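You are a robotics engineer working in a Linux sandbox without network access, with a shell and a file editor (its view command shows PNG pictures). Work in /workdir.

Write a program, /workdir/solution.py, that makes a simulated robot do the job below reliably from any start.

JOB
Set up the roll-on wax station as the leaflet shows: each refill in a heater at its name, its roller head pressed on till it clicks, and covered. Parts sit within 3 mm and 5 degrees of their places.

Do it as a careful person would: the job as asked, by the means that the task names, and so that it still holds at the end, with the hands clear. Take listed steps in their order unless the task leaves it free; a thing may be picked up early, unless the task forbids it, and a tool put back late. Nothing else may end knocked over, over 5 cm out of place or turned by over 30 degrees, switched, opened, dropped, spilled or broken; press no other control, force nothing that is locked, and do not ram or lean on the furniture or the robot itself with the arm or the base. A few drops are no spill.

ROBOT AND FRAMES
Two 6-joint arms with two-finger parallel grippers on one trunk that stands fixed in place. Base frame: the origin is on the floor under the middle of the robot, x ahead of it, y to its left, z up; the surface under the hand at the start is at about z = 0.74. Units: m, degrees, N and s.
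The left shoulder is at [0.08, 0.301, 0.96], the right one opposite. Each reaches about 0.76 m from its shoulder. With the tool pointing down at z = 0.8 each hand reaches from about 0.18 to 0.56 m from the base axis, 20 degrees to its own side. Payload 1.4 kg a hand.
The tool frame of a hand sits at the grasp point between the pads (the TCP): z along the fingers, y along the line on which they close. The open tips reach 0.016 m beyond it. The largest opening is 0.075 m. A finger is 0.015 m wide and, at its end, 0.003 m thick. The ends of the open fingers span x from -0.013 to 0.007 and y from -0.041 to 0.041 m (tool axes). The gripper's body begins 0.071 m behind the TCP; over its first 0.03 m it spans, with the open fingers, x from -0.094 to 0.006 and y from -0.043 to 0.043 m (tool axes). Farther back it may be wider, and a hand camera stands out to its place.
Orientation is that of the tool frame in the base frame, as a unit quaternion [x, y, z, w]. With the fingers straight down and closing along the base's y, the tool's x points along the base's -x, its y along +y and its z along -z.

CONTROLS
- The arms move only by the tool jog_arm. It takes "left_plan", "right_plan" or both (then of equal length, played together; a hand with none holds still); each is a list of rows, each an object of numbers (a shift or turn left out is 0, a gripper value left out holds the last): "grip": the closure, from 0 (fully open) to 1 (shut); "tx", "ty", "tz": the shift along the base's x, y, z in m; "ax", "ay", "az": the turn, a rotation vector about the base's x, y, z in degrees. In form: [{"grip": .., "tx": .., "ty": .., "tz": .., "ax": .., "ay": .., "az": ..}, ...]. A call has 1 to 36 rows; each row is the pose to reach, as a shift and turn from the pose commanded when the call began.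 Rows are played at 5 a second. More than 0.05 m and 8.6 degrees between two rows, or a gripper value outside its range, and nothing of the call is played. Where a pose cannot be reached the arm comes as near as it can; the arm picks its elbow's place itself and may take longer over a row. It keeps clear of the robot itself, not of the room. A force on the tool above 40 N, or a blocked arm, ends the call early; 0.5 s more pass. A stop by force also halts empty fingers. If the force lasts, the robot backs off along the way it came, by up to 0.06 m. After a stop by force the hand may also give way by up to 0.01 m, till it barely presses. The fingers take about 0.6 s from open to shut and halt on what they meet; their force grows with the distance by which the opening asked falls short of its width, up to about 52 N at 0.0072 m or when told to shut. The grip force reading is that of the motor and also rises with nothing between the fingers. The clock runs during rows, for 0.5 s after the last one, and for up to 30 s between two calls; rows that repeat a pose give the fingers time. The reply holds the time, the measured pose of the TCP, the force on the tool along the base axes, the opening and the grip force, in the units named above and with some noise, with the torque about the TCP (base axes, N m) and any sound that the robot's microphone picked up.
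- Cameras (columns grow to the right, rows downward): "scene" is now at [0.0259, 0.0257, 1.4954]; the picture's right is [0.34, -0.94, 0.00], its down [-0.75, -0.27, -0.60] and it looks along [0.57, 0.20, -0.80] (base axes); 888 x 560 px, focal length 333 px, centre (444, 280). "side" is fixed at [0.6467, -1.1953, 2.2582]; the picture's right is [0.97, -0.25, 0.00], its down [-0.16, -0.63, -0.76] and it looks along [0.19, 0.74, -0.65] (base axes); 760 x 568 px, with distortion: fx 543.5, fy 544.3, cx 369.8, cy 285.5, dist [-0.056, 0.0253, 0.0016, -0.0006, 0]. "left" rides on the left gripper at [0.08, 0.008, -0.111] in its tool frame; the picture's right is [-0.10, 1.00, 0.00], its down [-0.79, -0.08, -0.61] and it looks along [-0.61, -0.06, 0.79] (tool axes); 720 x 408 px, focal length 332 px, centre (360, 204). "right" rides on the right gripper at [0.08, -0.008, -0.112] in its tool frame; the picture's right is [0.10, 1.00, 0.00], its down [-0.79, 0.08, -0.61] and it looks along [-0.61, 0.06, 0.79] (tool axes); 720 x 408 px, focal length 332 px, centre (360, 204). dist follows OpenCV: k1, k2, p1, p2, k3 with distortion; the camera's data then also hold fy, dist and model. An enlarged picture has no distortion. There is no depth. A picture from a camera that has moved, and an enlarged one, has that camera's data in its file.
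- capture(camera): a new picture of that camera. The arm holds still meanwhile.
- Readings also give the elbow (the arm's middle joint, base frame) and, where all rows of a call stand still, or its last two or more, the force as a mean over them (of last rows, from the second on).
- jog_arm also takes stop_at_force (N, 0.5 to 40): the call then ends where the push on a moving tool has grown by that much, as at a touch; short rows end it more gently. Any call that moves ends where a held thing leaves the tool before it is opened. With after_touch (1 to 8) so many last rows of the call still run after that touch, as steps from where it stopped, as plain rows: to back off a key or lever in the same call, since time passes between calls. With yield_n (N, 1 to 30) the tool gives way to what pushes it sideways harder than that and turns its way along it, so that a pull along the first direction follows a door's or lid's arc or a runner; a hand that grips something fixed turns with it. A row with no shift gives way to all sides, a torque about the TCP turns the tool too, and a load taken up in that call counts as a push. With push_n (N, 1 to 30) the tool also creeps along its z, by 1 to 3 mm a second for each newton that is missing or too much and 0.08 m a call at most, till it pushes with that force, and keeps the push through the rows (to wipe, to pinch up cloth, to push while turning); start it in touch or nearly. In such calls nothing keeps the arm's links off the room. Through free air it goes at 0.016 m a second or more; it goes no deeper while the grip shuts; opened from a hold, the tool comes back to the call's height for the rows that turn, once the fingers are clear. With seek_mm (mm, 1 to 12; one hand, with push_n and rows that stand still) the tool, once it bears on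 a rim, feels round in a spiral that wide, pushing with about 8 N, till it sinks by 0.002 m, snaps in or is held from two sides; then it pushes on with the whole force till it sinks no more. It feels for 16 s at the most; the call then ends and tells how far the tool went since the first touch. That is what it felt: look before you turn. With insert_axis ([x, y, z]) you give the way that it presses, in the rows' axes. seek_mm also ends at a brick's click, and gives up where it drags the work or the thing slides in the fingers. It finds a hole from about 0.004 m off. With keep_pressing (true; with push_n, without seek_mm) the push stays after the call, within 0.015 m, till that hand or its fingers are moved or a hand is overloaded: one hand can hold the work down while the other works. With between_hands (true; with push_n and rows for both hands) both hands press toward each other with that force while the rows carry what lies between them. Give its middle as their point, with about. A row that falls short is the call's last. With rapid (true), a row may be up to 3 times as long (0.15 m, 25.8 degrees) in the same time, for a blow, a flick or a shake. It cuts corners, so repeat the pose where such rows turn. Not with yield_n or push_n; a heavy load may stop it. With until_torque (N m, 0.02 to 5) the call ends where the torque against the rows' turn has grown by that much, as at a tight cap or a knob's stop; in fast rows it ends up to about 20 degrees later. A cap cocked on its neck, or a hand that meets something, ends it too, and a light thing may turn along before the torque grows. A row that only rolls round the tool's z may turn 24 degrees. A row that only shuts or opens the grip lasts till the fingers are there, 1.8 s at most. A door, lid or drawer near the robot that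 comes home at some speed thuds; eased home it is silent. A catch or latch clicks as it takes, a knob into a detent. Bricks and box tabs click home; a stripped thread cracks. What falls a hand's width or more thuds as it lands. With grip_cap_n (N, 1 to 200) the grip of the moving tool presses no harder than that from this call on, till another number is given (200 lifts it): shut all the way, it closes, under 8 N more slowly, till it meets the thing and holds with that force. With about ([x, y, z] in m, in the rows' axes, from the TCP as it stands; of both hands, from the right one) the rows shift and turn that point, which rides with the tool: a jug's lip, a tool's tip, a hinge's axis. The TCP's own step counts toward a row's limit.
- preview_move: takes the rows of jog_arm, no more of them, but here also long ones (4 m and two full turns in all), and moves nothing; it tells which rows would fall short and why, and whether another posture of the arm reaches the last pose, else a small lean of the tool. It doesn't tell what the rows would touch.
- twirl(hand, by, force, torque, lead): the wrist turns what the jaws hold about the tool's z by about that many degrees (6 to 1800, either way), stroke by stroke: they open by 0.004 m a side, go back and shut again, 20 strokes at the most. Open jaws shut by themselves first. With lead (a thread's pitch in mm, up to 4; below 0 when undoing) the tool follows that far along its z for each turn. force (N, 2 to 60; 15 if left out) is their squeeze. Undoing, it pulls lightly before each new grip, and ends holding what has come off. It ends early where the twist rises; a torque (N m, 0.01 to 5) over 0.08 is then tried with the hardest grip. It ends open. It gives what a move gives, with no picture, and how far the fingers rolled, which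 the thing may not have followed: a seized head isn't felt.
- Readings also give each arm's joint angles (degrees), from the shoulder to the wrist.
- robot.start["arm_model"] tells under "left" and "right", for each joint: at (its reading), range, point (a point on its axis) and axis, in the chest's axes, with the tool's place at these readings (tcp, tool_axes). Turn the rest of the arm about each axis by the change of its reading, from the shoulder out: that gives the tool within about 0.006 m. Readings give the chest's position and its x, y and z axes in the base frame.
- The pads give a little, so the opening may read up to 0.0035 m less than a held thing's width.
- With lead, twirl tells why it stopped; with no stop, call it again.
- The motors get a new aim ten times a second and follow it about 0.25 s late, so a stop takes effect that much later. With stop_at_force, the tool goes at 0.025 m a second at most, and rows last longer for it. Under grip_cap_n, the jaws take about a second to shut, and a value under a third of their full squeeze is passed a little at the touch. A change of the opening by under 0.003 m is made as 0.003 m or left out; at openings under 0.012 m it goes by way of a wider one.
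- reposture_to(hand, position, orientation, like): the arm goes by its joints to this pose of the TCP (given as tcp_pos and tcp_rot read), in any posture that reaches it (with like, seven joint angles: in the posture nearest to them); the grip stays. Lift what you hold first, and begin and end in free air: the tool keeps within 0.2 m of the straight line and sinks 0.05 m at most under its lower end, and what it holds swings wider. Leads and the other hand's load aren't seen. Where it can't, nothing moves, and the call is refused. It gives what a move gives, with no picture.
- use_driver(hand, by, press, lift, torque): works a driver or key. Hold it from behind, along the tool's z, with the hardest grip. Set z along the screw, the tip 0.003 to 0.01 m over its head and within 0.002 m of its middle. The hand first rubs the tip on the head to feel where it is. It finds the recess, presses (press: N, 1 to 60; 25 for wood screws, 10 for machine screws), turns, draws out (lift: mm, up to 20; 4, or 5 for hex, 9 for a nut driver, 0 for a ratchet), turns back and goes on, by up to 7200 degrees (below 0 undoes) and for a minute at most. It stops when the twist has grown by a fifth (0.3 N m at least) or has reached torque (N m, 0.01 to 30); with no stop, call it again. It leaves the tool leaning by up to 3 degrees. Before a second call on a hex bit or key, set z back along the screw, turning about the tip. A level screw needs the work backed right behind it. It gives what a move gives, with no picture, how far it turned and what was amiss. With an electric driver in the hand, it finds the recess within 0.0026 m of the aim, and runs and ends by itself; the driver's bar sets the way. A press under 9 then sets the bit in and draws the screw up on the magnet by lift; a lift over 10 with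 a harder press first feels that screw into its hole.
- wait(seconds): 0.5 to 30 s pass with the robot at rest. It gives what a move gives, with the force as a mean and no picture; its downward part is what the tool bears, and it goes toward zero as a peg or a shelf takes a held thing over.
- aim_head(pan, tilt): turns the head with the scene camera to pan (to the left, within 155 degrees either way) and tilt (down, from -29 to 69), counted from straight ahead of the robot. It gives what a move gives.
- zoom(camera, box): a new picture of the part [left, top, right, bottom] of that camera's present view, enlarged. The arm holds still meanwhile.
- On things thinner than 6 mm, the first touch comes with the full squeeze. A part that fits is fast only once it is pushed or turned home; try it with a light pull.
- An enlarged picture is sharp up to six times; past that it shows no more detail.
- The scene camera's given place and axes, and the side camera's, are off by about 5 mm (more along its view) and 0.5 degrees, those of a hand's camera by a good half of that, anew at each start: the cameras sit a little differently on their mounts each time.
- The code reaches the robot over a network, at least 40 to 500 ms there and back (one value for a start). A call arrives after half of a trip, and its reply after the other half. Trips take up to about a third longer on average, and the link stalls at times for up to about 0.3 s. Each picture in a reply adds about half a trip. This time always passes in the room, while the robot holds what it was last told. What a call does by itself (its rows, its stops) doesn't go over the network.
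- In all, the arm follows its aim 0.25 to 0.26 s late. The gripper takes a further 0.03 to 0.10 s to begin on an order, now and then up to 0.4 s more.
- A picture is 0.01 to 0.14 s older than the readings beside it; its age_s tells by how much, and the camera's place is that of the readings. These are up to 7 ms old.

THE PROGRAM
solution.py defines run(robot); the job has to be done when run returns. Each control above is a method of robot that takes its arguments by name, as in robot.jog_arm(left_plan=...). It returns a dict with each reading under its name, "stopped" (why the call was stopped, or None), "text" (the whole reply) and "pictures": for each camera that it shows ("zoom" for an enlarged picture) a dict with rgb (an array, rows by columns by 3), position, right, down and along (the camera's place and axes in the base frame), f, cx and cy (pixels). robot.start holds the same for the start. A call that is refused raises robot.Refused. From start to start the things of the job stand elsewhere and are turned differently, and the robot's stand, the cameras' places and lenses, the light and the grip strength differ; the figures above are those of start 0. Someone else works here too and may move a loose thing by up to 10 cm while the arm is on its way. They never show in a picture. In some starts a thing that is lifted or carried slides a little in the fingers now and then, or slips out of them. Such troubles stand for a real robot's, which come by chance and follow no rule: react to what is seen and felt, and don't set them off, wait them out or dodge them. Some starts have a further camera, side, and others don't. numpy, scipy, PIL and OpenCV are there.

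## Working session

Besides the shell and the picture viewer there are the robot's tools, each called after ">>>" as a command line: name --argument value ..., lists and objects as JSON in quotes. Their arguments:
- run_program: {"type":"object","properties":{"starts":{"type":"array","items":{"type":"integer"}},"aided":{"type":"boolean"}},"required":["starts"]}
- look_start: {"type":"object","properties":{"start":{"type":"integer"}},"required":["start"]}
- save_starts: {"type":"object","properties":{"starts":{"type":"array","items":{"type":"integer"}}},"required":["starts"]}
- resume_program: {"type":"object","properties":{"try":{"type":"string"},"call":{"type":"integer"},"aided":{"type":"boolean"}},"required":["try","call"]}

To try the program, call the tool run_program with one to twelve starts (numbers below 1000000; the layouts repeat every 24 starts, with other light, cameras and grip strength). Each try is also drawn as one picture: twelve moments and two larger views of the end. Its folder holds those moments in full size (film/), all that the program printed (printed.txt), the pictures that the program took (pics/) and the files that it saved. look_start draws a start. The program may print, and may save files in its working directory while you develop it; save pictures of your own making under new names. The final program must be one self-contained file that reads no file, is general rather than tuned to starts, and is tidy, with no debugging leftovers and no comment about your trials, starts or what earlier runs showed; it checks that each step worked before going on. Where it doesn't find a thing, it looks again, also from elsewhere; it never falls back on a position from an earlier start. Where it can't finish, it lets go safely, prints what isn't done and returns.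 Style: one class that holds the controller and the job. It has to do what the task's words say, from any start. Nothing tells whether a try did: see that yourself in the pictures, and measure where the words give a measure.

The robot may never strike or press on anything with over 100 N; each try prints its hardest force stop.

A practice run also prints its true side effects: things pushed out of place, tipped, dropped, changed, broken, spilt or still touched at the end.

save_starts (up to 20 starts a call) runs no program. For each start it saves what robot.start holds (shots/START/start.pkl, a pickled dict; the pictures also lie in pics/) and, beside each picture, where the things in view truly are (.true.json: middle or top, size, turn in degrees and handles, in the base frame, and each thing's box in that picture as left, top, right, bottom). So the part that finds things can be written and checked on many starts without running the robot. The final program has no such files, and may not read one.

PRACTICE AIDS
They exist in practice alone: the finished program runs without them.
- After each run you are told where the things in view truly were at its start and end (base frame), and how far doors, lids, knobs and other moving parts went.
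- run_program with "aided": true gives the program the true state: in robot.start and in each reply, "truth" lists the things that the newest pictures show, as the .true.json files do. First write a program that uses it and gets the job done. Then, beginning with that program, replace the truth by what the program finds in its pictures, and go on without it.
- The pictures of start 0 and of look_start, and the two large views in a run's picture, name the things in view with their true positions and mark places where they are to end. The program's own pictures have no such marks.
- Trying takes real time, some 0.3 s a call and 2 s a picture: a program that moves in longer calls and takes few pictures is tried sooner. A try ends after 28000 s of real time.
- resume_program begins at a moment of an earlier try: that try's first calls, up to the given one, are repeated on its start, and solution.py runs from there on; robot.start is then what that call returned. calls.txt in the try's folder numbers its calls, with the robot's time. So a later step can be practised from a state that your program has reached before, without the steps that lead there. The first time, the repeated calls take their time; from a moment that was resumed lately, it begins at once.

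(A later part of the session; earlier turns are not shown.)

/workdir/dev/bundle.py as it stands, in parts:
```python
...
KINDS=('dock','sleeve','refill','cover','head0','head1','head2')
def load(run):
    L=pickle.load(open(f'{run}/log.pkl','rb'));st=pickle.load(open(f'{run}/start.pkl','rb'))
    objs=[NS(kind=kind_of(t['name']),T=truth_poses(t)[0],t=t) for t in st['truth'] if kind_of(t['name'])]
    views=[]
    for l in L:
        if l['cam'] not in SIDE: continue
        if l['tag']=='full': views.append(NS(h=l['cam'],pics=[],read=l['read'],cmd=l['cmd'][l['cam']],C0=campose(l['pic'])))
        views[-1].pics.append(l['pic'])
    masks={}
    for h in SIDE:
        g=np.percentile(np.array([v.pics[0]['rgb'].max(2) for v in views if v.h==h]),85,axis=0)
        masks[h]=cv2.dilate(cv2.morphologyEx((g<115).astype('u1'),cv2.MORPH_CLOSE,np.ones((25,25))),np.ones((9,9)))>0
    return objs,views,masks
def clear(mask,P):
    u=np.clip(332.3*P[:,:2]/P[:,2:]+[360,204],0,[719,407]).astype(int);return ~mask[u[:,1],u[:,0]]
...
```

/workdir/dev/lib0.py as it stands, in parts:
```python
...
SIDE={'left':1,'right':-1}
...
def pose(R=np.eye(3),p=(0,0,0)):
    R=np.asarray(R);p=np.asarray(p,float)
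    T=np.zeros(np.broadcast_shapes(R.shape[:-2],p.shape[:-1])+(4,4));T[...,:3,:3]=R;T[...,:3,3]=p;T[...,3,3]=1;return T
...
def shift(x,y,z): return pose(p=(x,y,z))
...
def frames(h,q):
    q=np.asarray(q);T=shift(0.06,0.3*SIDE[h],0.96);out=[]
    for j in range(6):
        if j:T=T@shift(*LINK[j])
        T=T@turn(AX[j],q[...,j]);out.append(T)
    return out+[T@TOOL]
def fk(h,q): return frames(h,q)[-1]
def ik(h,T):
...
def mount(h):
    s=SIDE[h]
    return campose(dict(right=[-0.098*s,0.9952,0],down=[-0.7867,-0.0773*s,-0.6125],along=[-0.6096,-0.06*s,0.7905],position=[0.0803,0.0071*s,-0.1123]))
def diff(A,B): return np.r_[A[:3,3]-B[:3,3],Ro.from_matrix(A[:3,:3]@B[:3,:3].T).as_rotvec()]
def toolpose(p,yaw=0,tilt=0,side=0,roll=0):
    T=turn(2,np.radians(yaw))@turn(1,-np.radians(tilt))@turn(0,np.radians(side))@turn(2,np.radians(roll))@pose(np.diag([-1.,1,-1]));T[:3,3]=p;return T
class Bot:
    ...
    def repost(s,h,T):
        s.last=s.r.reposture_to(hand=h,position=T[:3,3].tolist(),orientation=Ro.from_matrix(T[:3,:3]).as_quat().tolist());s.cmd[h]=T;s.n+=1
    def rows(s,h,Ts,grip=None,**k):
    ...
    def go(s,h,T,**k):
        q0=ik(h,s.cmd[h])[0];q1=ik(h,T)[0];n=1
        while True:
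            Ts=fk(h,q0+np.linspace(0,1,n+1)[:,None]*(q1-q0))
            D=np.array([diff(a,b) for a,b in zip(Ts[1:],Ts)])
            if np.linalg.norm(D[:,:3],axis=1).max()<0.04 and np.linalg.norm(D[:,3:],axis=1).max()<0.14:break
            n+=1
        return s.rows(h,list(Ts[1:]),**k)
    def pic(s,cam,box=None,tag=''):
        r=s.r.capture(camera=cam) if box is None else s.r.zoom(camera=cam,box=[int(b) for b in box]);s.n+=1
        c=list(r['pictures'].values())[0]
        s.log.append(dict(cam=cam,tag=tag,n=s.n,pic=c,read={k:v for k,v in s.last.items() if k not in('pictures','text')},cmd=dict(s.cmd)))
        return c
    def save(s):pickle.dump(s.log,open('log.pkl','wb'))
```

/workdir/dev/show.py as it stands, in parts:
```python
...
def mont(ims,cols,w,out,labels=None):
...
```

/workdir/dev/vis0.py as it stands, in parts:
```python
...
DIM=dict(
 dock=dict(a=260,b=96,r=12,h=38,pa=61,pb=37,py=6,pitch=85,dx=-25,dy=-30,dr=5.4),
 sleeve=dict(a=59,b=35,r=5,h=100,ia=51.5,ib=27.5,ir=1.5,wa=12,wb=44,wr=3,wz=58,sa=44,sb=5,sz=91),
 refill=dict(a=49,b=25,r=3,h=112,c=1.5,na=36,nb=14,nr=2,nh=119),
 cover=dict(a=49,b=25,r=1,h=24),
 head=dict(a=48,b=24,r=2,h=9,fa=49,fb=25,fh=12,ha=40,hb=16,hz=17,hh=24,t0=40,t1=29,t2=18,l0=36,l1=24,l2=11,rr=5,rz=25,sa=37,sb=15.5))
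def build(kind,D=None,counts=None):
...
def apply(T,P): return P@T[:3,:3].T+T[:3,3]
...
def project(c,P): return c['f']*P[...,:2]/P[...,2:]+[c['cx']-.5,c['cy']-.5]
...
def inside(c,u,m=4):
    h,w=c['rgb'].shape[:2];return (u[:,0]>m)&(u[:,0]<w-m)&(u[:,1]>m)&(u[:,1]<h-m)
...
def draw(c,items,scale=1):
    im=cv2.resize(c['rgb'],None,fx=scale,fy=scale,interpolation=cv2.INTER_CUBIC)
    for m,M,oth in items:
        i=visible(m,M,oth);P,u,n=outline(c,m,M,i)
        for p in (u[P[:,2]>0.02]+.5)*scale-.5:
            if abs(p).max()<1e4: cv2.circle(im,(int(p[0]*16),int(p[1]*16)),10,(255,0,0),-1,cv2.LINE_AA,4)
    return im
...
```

```bash
cd /workdir; cat > /tmp/t.py <<'EOF'
import sys;sys.path.insert(0,'/workdir/dev')
from bundle import *
import json
DIM.update(json.load(open('dev/dim.json')));MD={k:build(k) for k in KINDS}
best={}
for run in ('runs/005_start0','runs/005_start27'):
    objs,views,masks=load(run);F=pickle.load(open(run+'/fit.pkl','rb'))
    for v,fv in zip(views,F['views']):
        for c in v.pics[1:]:
            for k,T in F['objs']:
                M=inv(fv['C'])@T;P=apply(M,MD[k].verts);u=project(c,P)
                if (P[:,2]>0.02).all() and inside(c,u).all() and clear(masks[v.h],P).all():
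                    best.setdefault(k,[]).append((c['f']/P[:,2].mean(),c,M,u))
ims=[]
for k,idx in (('sleeve',(0,2,5)),('refill',(0,3)),('cover',(0,)),('head1',(0,2))):
    b=sorted(best[k],key=lambda x:-x[0])
    for j in idx:
        _,c,M,u=b[j];lo=u.min(0);hi=u.max(0);m=(lo+hi)/2;r=int((hi-lo).max()/2+8)
        c2=dict(c);c2['rgb']=cv2.getRectSubPix(c['rgb'],(2*r+1,2*r+1),tuple(np.round(m).astype(float)));c2['cx']=c['cx']-round(m[0])+r;c2['cy']=c['cy']-round(m[1])+r
        ims.append(draw(c2,[(MD[k],M,[])],440/(2*r+1)))
mont(ims,4,440,'/tmp/a.png')
EOF
python3 /tmp/t.py
cat > dev/fkfit.py <<'EOF'
from bundle import *
from scipy.optimize import least_squares
def grav(h,q):
    F=frames(h,q);masses=[(1,(0,0,.13),.9),(2,(.12,0,.04),1.0),(3,(0,0,-.04),.45),(4,(0,0,-.01),.4),(5,(0,0,-.08),.75)]
    t=np.zeros(6)
    for j in range(6):
        for k,p,m in masses:
            if k>=j: t[j]+=F[j][:3,AX[j]]@np.cross(apply(F[k],np.array([p]))[0]-F[j][:3,3],[0,0,-9.8*m])
    return t
for run in sys.argv[1:]:
    F=pickle.load(open(run+'/fit.pkl','rb'))
    for h in SIDE:
        V=[v for v in F['views'] if v['h']==h]
        for v in V: v['q']=ik(h,v['C0']@inv(mount(h)))[0];v['tau']=grav(h,v['q']);v['e']=ik(h,v['cmd'])[0]-v['q']
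        for name,use in (('off+mount',[]),('+compl',[1]),('+sign',[2]),('+compl+sign',[1,2]),('+scale',[3]),('all',[1,2,3])):
            def res(x):
                X=x.reshape(5,6);out=[]
                for v in V:
                    q=v['q']+X[0]+(1 in use)*X[1]*v['tau']+(2 in use)*X[2]*np.tanh(v['tau']/0.1)+(3 in use)*X[3]*v['q']
                    d=diff(v['C'],fk(h,q)@mount(h)@pose(rot(X[4,3:]),X[4,:3]));out.append(d*[1000,1000,1000,57.3*4,57.3*4,57.3*4])
                return np.r_[np.concatenate(out),x[:24]*10,x[24:27]*200,x[27:]*60]
            s=least_squares(res,np.zeros(30));r=s.fun[:6*len(V)].reshape(-1,6);X=s.x.reshape(5,6)
            print(run[-7:],h,name,'rms',np.sqrt((r**2).mean(0))/[1,1,1,4,4,4])
            if name in('+compl+sign',): print('   off',np.degrees(X[0]),'compl',np.degrees(X[1]),'sign',np.degrees(X[2]),'mount',X[4,:3]*1000,np.degrees(X[4,3:]))
        print('   cmd-read deg mean',np.degrees(np.mean([v['e'] for v in V],0)),'std',np.degrees(np.std([v['e'] for v in V],0)))
EOF
python3 dev/fkfit.py runs/005_start0 runs/005_start27
```

```text
_start0 left off+mount rms [6.09 4.57 4.15 0.4  0.47 0.22]
_start0 left +compl rms [6.16 4.98 2.76 0.39 0.4  0.19]
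_start0 left +sign rms [6.14 4.62 4.16 0.36 0.35 0.2 ]
_start0 left +compl+sign rms [6.09 4.89 2.67 0.45 0.44 0.18]
   off [ 0.89 -1.42  4.28 -7.05 -1.62  0.77] compl [-0.    0.12 -0.68 -0.58 -1.82 -0.  ] sign [-0.   -1.42  4.28  0.55  0.33 -0.  ] mount [  1.07   9.6  -12.71] [-0.06  0.23  0.04]
_start0 left +scale rms [3.27 3.82 2.16 0.44 0.51 0.5 ]
_start0 left all rms [3.09 3.79 1.44 0.43 0.38 0.46]
   cmd-read deg mean [-0.01  0.1  -0.08  0.17 -0.08 -0.12] std [0.41 0.67 0.7  0.62 0.59 0.57]
_start0 right off+mount rms [1.76 1.23 1.43 0.26 0.26 0.19]
_start0 right +compl rms [1.77 1.29 1.21 0.24 0.22 0.21]
_start0 right +sign rms [1.75 1.24 1.36 0.25 0.24 0.2 ]
_start0 right +compl+sign rms [1.69 1.27 1.25 0.25 0.22 0.2 ]
   off [-0.49 -0.21  0.33 -1.86  1.53  0.93] compl [ 0.    0.02  0.15 -0.55 -1.52 -0.  ] sign [ 0.   -0.21  0.33  0.31  0.26 -0.  ] mount [-1.66  2.18 -2.63] [-0.17 -0.27 -0.08]
_start0 right +scale rms [1.15 0.97 1.31 0.27 0.24 0.2 ]
_start0 right all rms [1.13 1.08 1.07 0.24 0.22 0.19]
   cmd-read deg mean [-0.   -0.12  0.45 -0.29  0.03 -0.04] std [0.24 0.65 1.06 0.68 0.65 0.52]
start27 left off+mount rms [2.3  1.65 1.83 0.13 0.17 0.21]
start27 left +compl rms [1.96 1.66 1.16 0.15 0.2  0.22]
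start27 left +sign rms [2.13 1.66 1.63 0.17 0.1  0.22]
start27 left +compl+sign rms [1.98 1.67 1.15 0.15 0.2  0.22]
   off [ 0.13  0.65 -0.41  2.28 -0.4  -1.72] compl [ 0.   -0.07 -0.16  0.76 -0.29 -0.  ] sign [ 0.    0.65 -0.41  0.06  0.05 -0.  ] mount [-0.97 -4.9   0.29] [-0.19 -0.09  0.07]
start27 left +scale rms [1.39 1.23 1.18 0.15 0.24 0.25]
start27 left all rms [1.32 1.3  1.01 0.14 0.2  0.24]
   cmd-read deg mean [-0.05  0.07 -0.13  0.14  0.05 -0.08] std [0.3  0.77 0.64 0.62 0.71 0.53]
start27 right off+mount rms [2.51 2.33 1.54 0.19 0.29 0.14]
start27 right +compl rms [2.23 2.49 1.29 0.12 0.18 0.15]
start27 right +sign rms [2.42 2.42 1.54 0.1  0.24 0.14]
start27 right +compl+sign rms [2.18 2.47 1.31 0.13 0.2  0.15]
   off [ 0.34  0.8  -0.72  3.88 -1.02  1.41] compl [ 0.   -0.02 -0.34  1.55  0.56 -0.  ] sign [-0.    0.8  -0.72 -0.18 -0.04 -0.  ] mount [-1.   -6.13  4.32] [-0.   -0.06  0.01]
start27 right +scale rms [1.69 1.82 1.36 0.2  0.3  0.21]
start27 right all rms [1.68 1.72 1.1  0.19 0.21 0.16]
   cmd-read deg mean [-0.07 -0.13  0.05 -0.03  0.11  0.06] std [0.22 0.9  0.77 0.75 0.54 0.4 ]
```

View /tmp/a.png

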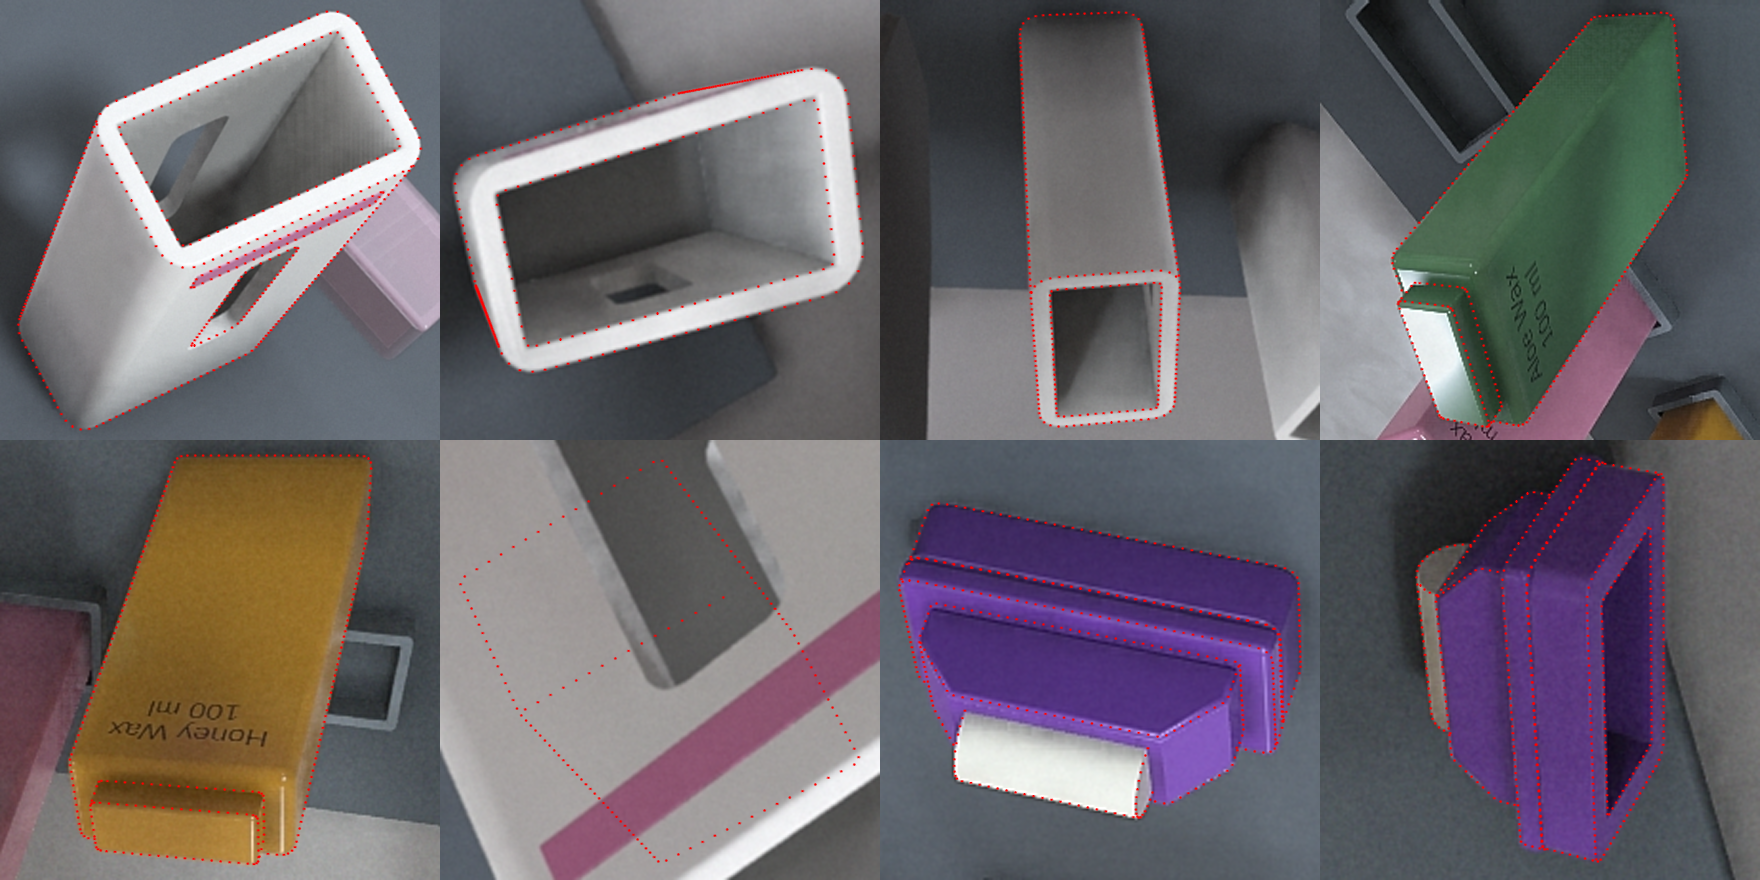

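```bash
cd /workdir; cat > dev/fkfit2.py <<'EOF'
from bundle import *
from scipy.optimize import least_squares
def grav(h,q):
    F=frames(h,q);masses=[(1,(0,0,.13),.9),(2,(.12,0,.04),1.0),(3,(0,0,-.04),.45),(4,(0,0,-.01),.4),(5,(0,0,-.08),.75)]
    t=np.zeros(6)
    for j in range(6):
        for k,p,m in masses:
            if k>=j: t[j]+=F[j][:3,AX[j]]@np.cross(apply(F[k],np.array([p]))[0]-F[j][:3,3],[0,0,-9.8*m])
    return t
def jacobian(h,q):
    F=frames(h,q);return np.array([np.r_[np.cross(F[j][:3,AX[j]],F[6][:3,3]-F[j][:3,3]),F[j][:3,AX[j]]] for j in range(6)]).T
if __name__=='__main__':
  for run in sys.argv[1:]:
    F=pickle.load(open(run+'/fit.pkl','rb'))
    for h in SIDE:
        V=[v for v in F['views'] if v['h']==h]
        for v in V:
            T0=v['C0']@inv(mount(h));T=v['C']@inv(mount(h));q=ik(h,T0)[0];d=diff(T,T0)
            if run.endswith('t0'): print(h[0],np.round(np.degrees(q)),'dp',d[:3]*1000,'rot(tool)',np.degrees(T0[:3,:3].T@d[3:]),'dq',np.degrees(ik(h,T)[0]-q))
EOF
python3 dev/fkfit2.py runs/005_start0 runs/005_start27
```

```text
l [-46. -18.  45. -40.  48. -82.] dp [-9.63 -7.74  1.35] rot(tool) [-2.1  -1.11 -4.49] dq [-3.22 -1.25  0.1   1.25  0.09  6.65]
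l [ 34.  19.   8. -15. -28. -56.] dp [ 0.7  10.41 -2.12] rot(tool) [-2.63 -4.09  0.81] dq [ 2.5  -2.45  2.95 -4.2  -1.55 -1.16]
l [  -7.   47.  -36.   -3.   18. -105.] dp [-0.6  -0.59 -2.89] rot(tool) [-4.35 -0.88 -3.31] dq [ 0.49 -4.69  7.98 -7.65 -1.86  1.54]
l [-42.  -5.  37. -46.  43.  96.] dp [-7.23 -7.29  4.36] rot(tool) [ 2.02  0.99 -4.14] dq [-1.97 -2.62  1.78 -0.3  -0.21  4.78]
l [-12.  29. -18. -16.  24. 106.] dp [-3.36 -3.03  4.46] rot(tool) [ 2.83  2.28 -3.21] dq [-0.01 -4.77  6.56 -5.46 -1.34  1.77]
l [ 26.  37. -28. -13.  -5. -89.] dp [-1.46  6.68  3.15] rot(tool) [-4.39 -2.05 -1.43] dq [ 1.66 -4.27  6.31 -6.33 -2.13  0.24]
l [ 14. -10.  30. -33.  -6.  12.] dp [-0.28  5.73  4.77] rot(tool) [ 2.14 -4.02 -1.37] dq [ 2.59 -3.9   2.49 -2.68 -1.93 -0.58]
l [ 28.  41. -27.  -3. -22.  70.] dp [-5.08  9.12  0.25] rot(tool) [4.62 0.31 0.26] dq [ 2.08 -4.64  7.56 -6.62 -1.62 -0.72]
l [-58. -12.  34. -39.  38.  76.] dp [ -9.74 -10.32   4.4 ] rot(tool) [ 2.31 -0.01 -3.7 ] dq [-2.98 -1.49  0.57  0.27  0.43  5.55]
l [-32.  46. -40.  -8.  26.  73.] dp [-3.46 -6.04  0.79] rot(tool) [ 3.27  0.03 -3.41] dq [-0.49 -5.09  8.47 -6.63 -0.88  2.48]
l [ 56.  13.  24. -26. -44.  83.] dp [-11.55  10.76   3.02] rot(tool) [3.41 1.9  1.53] dq [ 3.77 -1.25  1.81 -1.25 -1.69 -3.7 ]
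l [-24.  46. -29. -16.  43. -39.] dp [-4.62 -1.01 -3.19] rot(tool) [-0.59 -2.74 -4.57] dq [ 0.06 -3.88  6.18 -5.75 -1.21  2.22]
l [-34.  44. -28. -42.   9. -59.] dp [-1.28 -6.12  5.95] rot(tool) [-2.83 -1.84 -1.77] dq [-0.6  -2.78  4.42 -4.97  0.19  1.77]
l [ 40. -12.  40. -37. -40. -35.] dp [-2.84 10.69  4.6 ] rot(tool) [-0.81 -4.16  1.1 ] dq [ 4.03 -2.05  1.17 -0.73 -2.51 -3.03]
l [  33.   18.    4.  -19.  -29. -113.] dp [-1.44 10.22  5.14] rot(tool) [-4.85 -0.24  0.28] dq [ 2.47 -2.9   3.19 -3.89 -2.08 -0.6 ]
l [ 67.   4.  29. -31. -47. -72.] dp [-9.1  16.36  3.21] rot(tool) [-2.24 -3.31  1.32] dq [ 4.37  0.54 -0.55  0.3  -2.42 -4.45]
r [ -7.  11.  13. -45.  25.  87.] dp [ 1.72 -1.19  2.5 ] rot(tool) [ 1.24 -1.69 -0.37] dq [-0.96 -0.6   0.78 -1.21  1.99  0.73]
r [   4.   32.  -22.  -20.   12. -112.] dp [-2.43 -1.79  1.43] rot(tool) [-0.21  1.61 -0.36] dq [-0.74 -1.32  2.32 -1.64  1.55  0.92]
r [  5.  -4.  35. -46.  15. -35.] dp [ 0.07 -2.25  0.82] rot(tool) [-1.51 -0.21 -0.3 ] dq [-1.15 -0.73  0.89 -0.9   1.45  1.15]
r [ 24.  17.  -7. -21.  -3. -92.] dp [-2.56 -0.67 -0.46] rot(tool) [-0.49  1.17 -0.13] dq [-0.48 -1.07  1.75 -1.22  1.26  0.63]
r [-35. -20.  46. -24.  36. 101.] dp [ 5.04 -1.39  2.44] rot(tool) [ 1.65 -2.17 -0.94] dq [-1.62  0.1   0.04 -0.4   2.39  2.07]
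r [ -9.  40. -33. -11.  37. 110.] dp [ 2.3  -1.55  2.34] rot(tool) [ 1.8  -1.38 -0.58] dq [-0.82 -0.74  1.41 -1.54  1.99  0.69]
r [ 68.   5.  21. -43. -41. -66.] dp [-2.71 -1.14 -4.62] rot(tool) [-0.04  0.77 -0.41] dq [ 0.03 -0.01  0.8  -0.4   0.71  0.13]
r [ 31.  -2.  44. -74. -26.  99.] dp [-0.02  3.39 -1.36] rot(tool) [ 1.08 -1.22 -0.37] dq [-0.08 -0.52  0.85 -1.31  1.43  0.85]
r [  55.   49.  -42.  -20.  -48. -105.] dp [-1.55 -2.96 -7.34] rot(tool) [ 0.66  0.93 -0.2 ] dq [-0.37 -0.98  2.94 -1.76  1.15  0.29]
r [ 39.  57. -68.  -2. -23. -57.] dp [-2.22 -0.77 -3.8 ] rot(tool) [-0.83  0.64 -0.19] dq [-0.24 -4.64  9.8  -5.62  1.05  0.58]
r [ 17.  26. -12. -28.  17. 113.] dp [-0.36  3.54  0.62] rot(tool) [ 1.34 -0.79 -0.59] dq [-0.05 -0.79  1.39 -1.54  1.27  0.34]
r [ 13.  -0.  27. -46.   7.  45.] dp [ 1.07  1.99 -0.11] rot(tool) [-0.15 -1.86 -0.51] dq [-0.47 -0.77  0.99 -1.37  1.59  0.8 ]
r [ 69.   4.  12. -34. -37. -95.] dp [-3.3  -0.67 -5.12] rot(tool) [ 0.44  0.84 -0.39] dq [ 0.07 -0.02  0.83 -0.32  0.85  0.04]
r [  31.   38.  -25.  -55.   -4. -102.] dp [-4.74 -2.43 -1.55] rot(tool) [-0.47  0.97 -0.79] dq [-0.28 -1.77  3.68 -2.59  1.04  1.05]
r [-21.  13.  16. -29.  32. 101.] dp [4.07 0.13 1.61] rot(tool) [ 1.54 -1.95 -0.82] dq [-0.84 -0.17  0.41 -1.01  2.24  1.09]
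r [ 36.  25. -23.  -6. -27. -46.] dp [-1.05 -0.6  -2.56] rot(tool) [-1.02  0.75  0.19] dq [-0.52 -0.77  1.46 -1.18  1.29  0.5 ]
```

```bash
cd /workdir; cat > dev/fkfit3.py <<'EOF'
from fkfit2 import *
for run in sys.argv[1:]:
    F=pickle.load(open(run+'/fit.pkl','rb'))
    for h in SIDE:
        V=[v for v in F['views'] if v['h']==h]
        for v in V: v['q']=ik(h,v['C0']@inv(mount(h)))[0];v['tau']=grav(h,v['q']);v['e']=ik(h,v['cmd'])[0]-v['q']
        for name,use in (('off+base+mount',[]),('+compl',[1]),('+sign',[2]),('+compl+sign',[1,2]),('+scale',[3]),('+fric',[4]),('+baserot',[5]),('c+s+fric',[1,2,4])):
            def res(x):
                X=x.reshape(7,6);out=[]
                for v in V:
                    q=v['q']+X[0]+(1 in use)*X[1]*v['tau']+(2 in use)*X[2]*np.tanh(v['tau']/0.1)*[0,0,0,1,1,0]+(3 in use)*X[3]*v['q']+(4 in use)*X[4]*v['e']*50
                    d=diff(v['C'],pose(rot(X[6,3:]*(5 in use)),X[6,:3])@fk(h,q)@mount(h)@pose(rot(X[5,3:]),X[5,:3]));out.append(d*[1000,1000,1000,57.3*4,57.3*4,57.3*4])
                return np.r_[np.concatenate(out),x[:30]*10,x[30:33]*100,x[33:36]*30,x[36:]*10]
            s=least_squares(res,np.zeros(42));r=s.fun[:6*len(V)].reshape(-1,6);X=s.x.reshape(7,6)
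            print(run[-7:],h,name,'rms',np.sqrt((r**2).mean(0))/[1,1,1,4,4,4])
            if name in('+compl+sign',): print('   off',np.degrees(X[0]),'compl',np.degrees(X[1]),'sign',np.degrees(X[2,3:5]),'mount',X[5,:3]*1000,np.degrees(X[5,3:]),'base',X[6,:3]*1000)
EOF
python3 dev/fkfit3.py runs/005_start0 runs/005_start27
```

```text
_start0 left off+base+mount rms [0.81 0.91 0.81 0.48 0.35 0.21]
_start0 left +compl rms [0.64 0.93 0.61 0.35 0.14 0.18]
_start0 left +sign rms [0.65 0.96 0.76 0.39 0.15 0.19]
_start0 left +compl+sign rms [0.65 0.97 0.61 0.33 0.14 0.18]
   off [ 0.84 -0.15  0.98 -3.29 -1.6   0.7 ] compl [ 0.    0.01 -0.35  1.66 -1.17 -0.  ] sign [-0.2  -0.01] mount [1.88 0.56 0.05] [-0.05  0.33 -0.03] base [-17.87  -0.97  -3.04]
_start0 left +scale rms [0.61 0.96 0.7  0.35 0.11 0.15]
_start0 left +fric rms [0.67 0.58 0.72 0.44 0.24 0.1 ]
_start0 left +baserot rms [0.71 0.9  0.67 0.28 0.15 0.19]
_start0 left c+s+fric rms [0.57 0.81 0.56 0.32 0.14 0.11]
_start0 right off+base+mount rms [1.15 0.84 1.26 0.25 0.18 0.18]
_start0 right +compl rms [0.97 0.85 1.1  0.22 0.16 0.21]
_start0 right +sign rms [1.02 0.84 1.15 0.24 0.15 0.21]
_start0 right +compl+sign rms [0.92 0.84 1.12 0.21 0.16 0.2 ]
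   off [-0.75  0.1  -1.01 -0.71  1.59  1.08] compl [-0.    0.01  0.16 -0.3  -1.91  0.  ] sign [0.2  0.31] mount [-1.89  1.71 -1.48] [-0.13 -0.18 -0.1 ] base [-3.74  0.83 -4.06]
_start0 right +scale rms [0.91 0.85 1.07 0.23 0.16 0.21]
_start0 right +fric rms [0.98 0.75 1.11 0.25 0.16 0.14]
_start0 right +baserot rms [0.96 0.63 0.44 0.12 0.11 0.14]
_start0 right c+s+fric rms [0.83 0.71 1.03 0.2  0.14 0.17]
start27 left off+base+mount rms [0.93 1.13 0.61 0.12 0.17 0.2 ]
start27 left +compl rms [0.9  1.02 0.43 0.11 0.13 0.2 ]
start27 left +sign rms [0.92 0.98 0.54 0.13 0.1  0.2 ]
start27 left +compl+sign rms [0.92 0.99 0.42 0.1  0.11 0.21]
   off [ 0.05 -0.2   0.81  1.81 -0.37 -1.56] compl [ 0.   -0.01 -0.17  0.37 -0.42  0.  ] sign [0.15 0.15] mount [-0.56 -1.61 -4.68] [-0.17 -0.15  0.14] base [ 7.1   0.27 -3.71]
start27 left +scale rms [0.86 0.89 0.56 0.11 0.13 0.18]
start27 left +fric rms [0.63 0.82 0.54 0.12 0.15 0.09]
start27 left +baserot rms [0.94 1.14 0.57 0.11 0.17 0.2 ]
start27 left c+s+fric rms [0.64 0.76 0.33 0.11 0.09 0.09]
start27 right off+base+mount rms [0.95 0.87 0.8  0.22 0.25 0.15]
start27 right +compl rms [0.78 0.86 0.62 0.08 0.16 0.14]
start27 right +sign rms [0.8  0.9  0.71 0.07 0.2  0.14]
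start27 right +compl+sign rms [0.78 0.85 0.63 0.08 0.16 0.14]
   off [ 0.16 -0.46  0.05  3.06 -0.97  1.42] compl [ 0.    0.04 -0.15  0.82  0.41  0.  ] sign [0.01 0.08] mount [-0.99 -0.89 -2.37] [ 0.   -0.02 -0.11] base [ 9.55  2.01 -5.24]
start27 right +scale rms [0.79 0.82 0.53 0.08 0.14 0.13]
start27 right +fric rms [0.66 0.78 0.63 0.16 0.2  0.11]
start27 right +baserot rms [0.93 0.8  0.78 0.15 0.25 0.15]
start27 right c+s+fric rms [0.58 0.64 0.47 0.07 0.12 0.09]
```

```bash
cd /workdir
cat > solution.py <<'EOF'
import sys;sys.path.insert(0,'/workdir/dev')
from lib0 import *
def run(robot):
    b=Bot(robot);rng=np.random.default_rng(1)
    pickle.dump(robot.start,open('start.pkl','wb'))
    park={h:toolpose([0.2,0.52*SIDE[h],1.0],yaw=50*SIDE[h]) for h in SIDE}
    for h in SIDE: b.repost(h,toolpose([0.3,0.35*SIDE[h],1.0],tilt=10)); b.go(h,park[h])
    fr=[]
    for h in SIDE:
        T=toolpose([0.52,0.05*SIDE[h],0.95],yaw=-28*SIDE[h],tilt=35);b.go(h,T);q=ik(h,T)[0]
        seq=list(np.arange(1,11)*0.25)+list(2.5-np.arange(1,17)*0.25)+list(-1.5+np.arange(1,5)*0.75)
        for a in seq:
            r=b.rows(h,[fk(h,q+np.radians(a))]);fr.append((h,'step',a,q,r))
        r=robot.wait(seconds=2);fr.append((h,'wait',a,q,r))
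        for k in range(4):
            amp=[3,3,2,2][k]*(-1)**k
            r=b.rows(h,[fk(h,q+np.radians(amp*(-.75)**(i//2))) for i in range(16)]+[T]);fr.append((h,'dither',0,q,r))
        b.go(h,toolpose([0.55,0.1*SIDE[h],1.0],yaw=-15*SIDE[h],tilt=40))
        for g in (0,.2,.4,.6,.8,1):
            b.rows(h,[b.cmd[h]]*2,grip=g);b.pic(h,tag=f'own{g}')
            b.pic(h,[180,90,540,294],tag=f'ownz{g}')
        b.rows(h,[b.cmd[h]]*2,grip=0);b.go(h,park[h])
    pickle.dump(fr,open('fr.pkl','wb'))
    b.go('left',toolpose([0.36,0.17,1.03],yaw=-30,side=-55,roll=0))
    for roll,g in ((0,0),(90,0),(-90,0.67),(-45,0.67)):
        b.go('right',toolpose([0.36,-0.17,0.96],roll=roll),grip=g);b.last=robot.wait(seconds=.5)
        b.pic('left',tag='other')
    b.go('left',park['left'])
    b.last=robot.aim_head(pan=-15,tilt=45)
    for kw in (dict(yaw=70,tilt=80,roll=60),dict(yaw=70,tilt=80,roll=-30),dict(yaw=30,tilt=60,roll=100,side=-20),dict(yaw=70,tilt=80,roll=-110)):
        T=toolpose([0.42,0.0,1.03],**kw);print(ik('right',T));b.go('right',T,grip=0);b.last=robot.wait(seconds=.5)
        b.pic('scene',[300,130,680,370],tag='head')
    b.save()
EOF
```

```text
(no output)
```

>>> run_program --starts '[0,27]' --aided true

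```text
start 0: the program crashed; ended at 42 s after 37 calls; force stops 0; side effects: none; picture: runs/006_start0/film.png
truly, at the start (base frame, m): wax heater dock middle [0.486, 0.042, 0.759], turned -8.0 degrees; heater sleeve middle [0.493, 0.363, 0.798], turned -71.0 degrees; honey wax refill middle [0.501, -0.137, 0.807], turned -88.0 degrees; roller cover middle [0.362, 0.498, 0.76], turned -136.0 degrees; heater sleeve middle [0.39, 0.268, 0.798], turned -162.0 degrees; rose wax refill middle [0.547, -0.212, 0.807], turned -93.0 degrees; roller cover middle [0.36, 0.444, 0.76], turned 39.0 degrees; heater sleeve middle [0.581, 0.348, 0.798], turned 172.0 degrees; aloe wax refill middle [0.491, -0.288, 0.807], turned -84.0 degrees; roller cover middle [0.413, 0.35, 0.76], turned -91.0 degrees; wide roller head middle [0.343, -0.241, 0.751], turned 76.0 degrees; medium roller head middle [0.395, -0.14, 0.759], turned 75.0 degrees; narrow roller head middle [0.451, -0.196, 0.759], turned 83.0 degrees; right wax station board middle [0.492, -0.209, 0.748], turned -93.0 degrees; left wax station board middle [0.475, 0.403, 0.744], turned -80.0 degrees
truly, at the end (base frame, m): wax heater dock middle [0.486, 0.042, 0.759], turned -8.0 degrees; heater sleeve middle [0.493, 0.363, 0.798], turned -71.0 degrees; honey wax refill middle [0.501, -0.137, 0.807], turned -88.0 degrees; roller cover middle [0.362, 0.498, 0.76], turned -136.0 degrees; heater sleeve middle [0.39, 0.268, 0.798], turned -162.0 degrees; rose wax refill middle [0.547, -0.212, 0.807], turned -93.0 degrees; roller cover middle [0.36, 0.444, 0.76], turned 39.0 degrees; heater sleeve middle [0.581, 0.348, 0.798], turned 172.0 degrees; aloe wax refill middle [0.491, -0.288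, 0.807], turned -84.0 degrees; roller cover middle [0.413, 0.35, 0.76], turned -91.0 degrees; wide roller head middle [0.343, -0.241, 0.751], turned 76.0 degrees; medium roller head middle [0.395, -0.14, 0.759], turned 75.0 degrees; narrow roller head middle [0.451, -0.196, 0.759], turned 83.0 degrees; wax station leaflet middle [0.76, 0.132, 0.873], turned -86.0 degrees; right wax station board middle [0.492, -0.209, 0.748], turned -93.0 degrees; left wax station board middle [0.475, 0.403, 0.744], turned -80.0 degrees
Traceback (most recent call last):
  File "solution.py", line 17, in run
    r=b.rows(h,[fk(h,q+np.radians(amp*(-.75)**(i//2))) for i in range(16)]+[T]);fr.append((h,'dither',0,q,r))
  File "/workdir/dev/lib0.py", line 62, in rows
    s.last=s.r.jog_arm(**{h+'_plan':rows},**k);s.cmd[h]=T;s.n+=1
           ~~~~~~~~~~~^^^^^^^^^^^^^^^^^^^^^^^^
Refused: row 3 steps farther than a row can; nothing moved

start 27: the program crashed; ended at 37 s after 37 calls; force stops 0; side effects: none; picture: runs/006_start27/film.png
truly, at the start (base frame, m): wax heater dock middle [0.535, -0.019, 0.759], turned -155.0 degrees; heater sleeve middle [0.628, 0.374, 0.798], turned -54.0 degrees; honey wax refill middle [0.584, -0.233, 0.807], turned -94.0 degrees; roller cover middle [0.455, 0.42, 0.76], turned -126.0 degrees; heater sleeve middle [0.334, 0.305, 0.757], turned 96.0 degrees; rose wax refill middle [0.578, -0.318, 0.807], turned -94.0 degrees; roller cover middle [0.51, 0.283, 0.76], turned -175.0 degrees; heater sleeve middle [0.53, 0.344, 0.798], turned 80.0 degrees; aloe wax refill middle [0.526, -0.355, 0.807], turned -123.0 degrees; roller cover middle [0.45, 0.191, 0.76], turned 10.0 degrees; wide roller head middle [0.394, -0.382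, 0.753], turned -100.0 degrees; medium roller head middle [0.479, -0.226, 0.763], turned -94.0 degrees; narrow roller head middle [0.433, -0.283, 0.759], turned 87.0 degrees; right wax station board middle [0.523, -0.314, 0.748], turned -94.0 degrees; left wax station board middle [0.53, 0.289, 0.744], turned -88.0 degrees
truly, at the end (base frame, m): wax heater dock middle [0.535, -0.019, 0.759], turned -155.0 degrees; heater sleeve middle [0.628, 0.374, 0.798], turned -54.0 degrees; honey wax refill middle [0.584, -0.233, 0.807], turned -94.0 degrees; roller cover middle [0.455, 0.42, 0.76], turned -126.0 degrees; heater sleeve middle [0.334, 0.305, 0.757], turned 96.0 degrees; rose wax refill middle [0.578, -0.318, 0.807], turned -94.0 degrees; roller cover middle [0.51, 0.283, 0.76], turned -175.0 degrees; heater sleeve middle [0.53, 0.344, 0.798], turned 80.0 degrees; aloe wax refill middle [0.526, -0.355, 0.807], turned -123.0 degrees; roller cover middle [0.45, 0.191, 0.76], turned 10.0 degrees; wide roller head middle [0.394, -0.382, 0.753], turned -100.0 degrees; medium roller head middle [0.479, -0.226, 0.763], turned -94.0 degrees; narrow roller head middle [0.433, -0.283, 0.759], turned 87.0 degrees; left wax station board middle [0.53, 0.289, 0.744], turned -88.0 degrees; wax station leaflet middle [0.804, 0.048, 0.873], turned -89.0 degrees; right wax station board middle [0.523, -0.314, 0.748], turned -94.0 degrees
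Traceback (most recent call last):
  File "solution.py", line 17, in run
    r=b.rows(h,[fk(h,q+np.radians(amp*(-.75)**(i//2))) for i in range(16)]+[T]);fr.append((h,'dither',0,q,r))
  File "/workdir/dev/lib0.py", line 62, in rows
    s.last=s.r.jog_arm(**{h+'_plan':rows},**k);s.cmd[h]=T;s.n+=1
           ~~~~~~~~~~~^^^^^^^^^^^^^^^^^^^^^^^^
Refused: row 3 steps farther than a row can; nothing moved
```

```bash
cd /workdir; sed -i 's/amp=\[3,3,2,2\]\[k\]\*(-1)\*\*k/amp=np.array([1,1,-1,1,1,1])*[1.8,1.8,1.3,1.3][k]*(-1)**k/; s/(-.75)\*\*(i\/\/2)/(-.8)**(i\/\/2)/' solution.py; grep -n amp solution.py
```

```text
16:            amp=np.array([1,1,-1,1,1,1])*[1.8,1.8,1.3,1.3][k]*(-1)**k
17:            r=b.rows(h,[fk(h,q+np.radians(amp*(-.8)**(i//2))) for i in range(16)]+[T]);fr.append((h,'dither',0,q,r))
```

>>> run_program --starts '[0]' --aided true

```text
start 0: the program ran to its end; ended at 200 s after 145 calls; force stops 0; side effects: none; picture: runs/007_start0/film.png
truly, at the start (base frame, m): wax heater dock middle [0.486, 0.042, 0.759], turned -8.0 degrees; heater sleeve middle [0.493, 0.363, 0.798], turned -71.0 degrees; honey wax refill middle [0.501, -0.137, 0.807], turned -88.0 degrees; roller cover middle [0.362, 0.498, 0.76], turned -136.0 degrees; heater sleeve middle [0.39, 0.268, 0.798], turned -162.0 degrees; rose wax refill middle [0.547, -0.212, 0.807], turned -93.0 degrees; roller cover middle [0.36, 0.444, 0.76], turned 39.0 degrees; heater sleeve middle [0.581, 0.348, 0.798], turned 172.0 degrees; aloe wax refill middle [0.491, -0.288, 0.807], turned -84.0 degrees; roller cover middle [0.413, 0.35, 0.76], turned -91.0 degrees; wide roller head middle [0.343, -0.241, 0.751], turned 76.0 degrees; medium roller head middle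 [0.395, -0.14, 0.759], turned 75.0 degrees; narrow roller head middle [0.451, -0.196, 0.759], turned 83.0 degrees; right wax station board middle [0.492, -0.209, 0.748], turned -93.0 degrees; left wax station board middle [0.475, 0.403, 0.744], turned -80.0 degrees
truly, at the end (base frame, m): wax heater dock middle [0.486, 0.042, 0.759], turned -8.0 degrees; heater sleeve middle [0.493, 0.363, 0.798], turned -71.0 degrees; honey wax refill middle [0.501, -0.137, 0.807], turned -88.0 degrees; roller cover middle [0.362, 0.498, 0.76], turned -136.0 degrees; heater sleeve middle [0.39, 0.268, 0.798], turned -162.0 degrees; rose wax refill middle [0.547, -0.212, 0.807], turned -93.0 degrees; roller cover middle [0.36, 0.444, 0.76], turned 39.0 degrees; heater sleeve middle [0.581, 0.348, 0.798], turned 172.0 degrees; aloe wax refill middle [0.491, -0.288, 0.807], turned -84.0 degrees; roller cover middle [0.413, 0.35, 0.76], turned -91.0 degrees; wide roller head middle [0.343, -0.241, 0.751], turned 76.0 degrees; medium roller head middle [0.395, -0.14, 0.759], turned 75.0 degrees; narrow roller head middle [0.451, -0.196, 0.759], turned 83.0 degrees; right wax station board middle [0.492, -0.209, 0.748], turned -93.0 degrees; wax station leaflet middle [0.76, 0.132, 0.873], turned -86.0 degrees
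(array([ 0.54323713,  0.01794326,  0.75017082, -2.11617801,  0.66630535,
        1.18628406]), np.float64(0.7333590409236268))
(array([ 0.41694066,  0.14168705,  0.53529183, -1.99871258,  0.78912357,
       -0.34500522]), np.float64(0.7467661765697781))
(array([ 1.01006301,  0.23686481,  0.30492391, -1.41406059, -0.75158263,
        1.41966235]), np.float64(0.6398261696529814))
(array([ 0.36204015,  0.27585989,  0.60443215, -2.18722587,  0.84223077,
       -1.72095191]), np.float64(0.33853660949097053))
```

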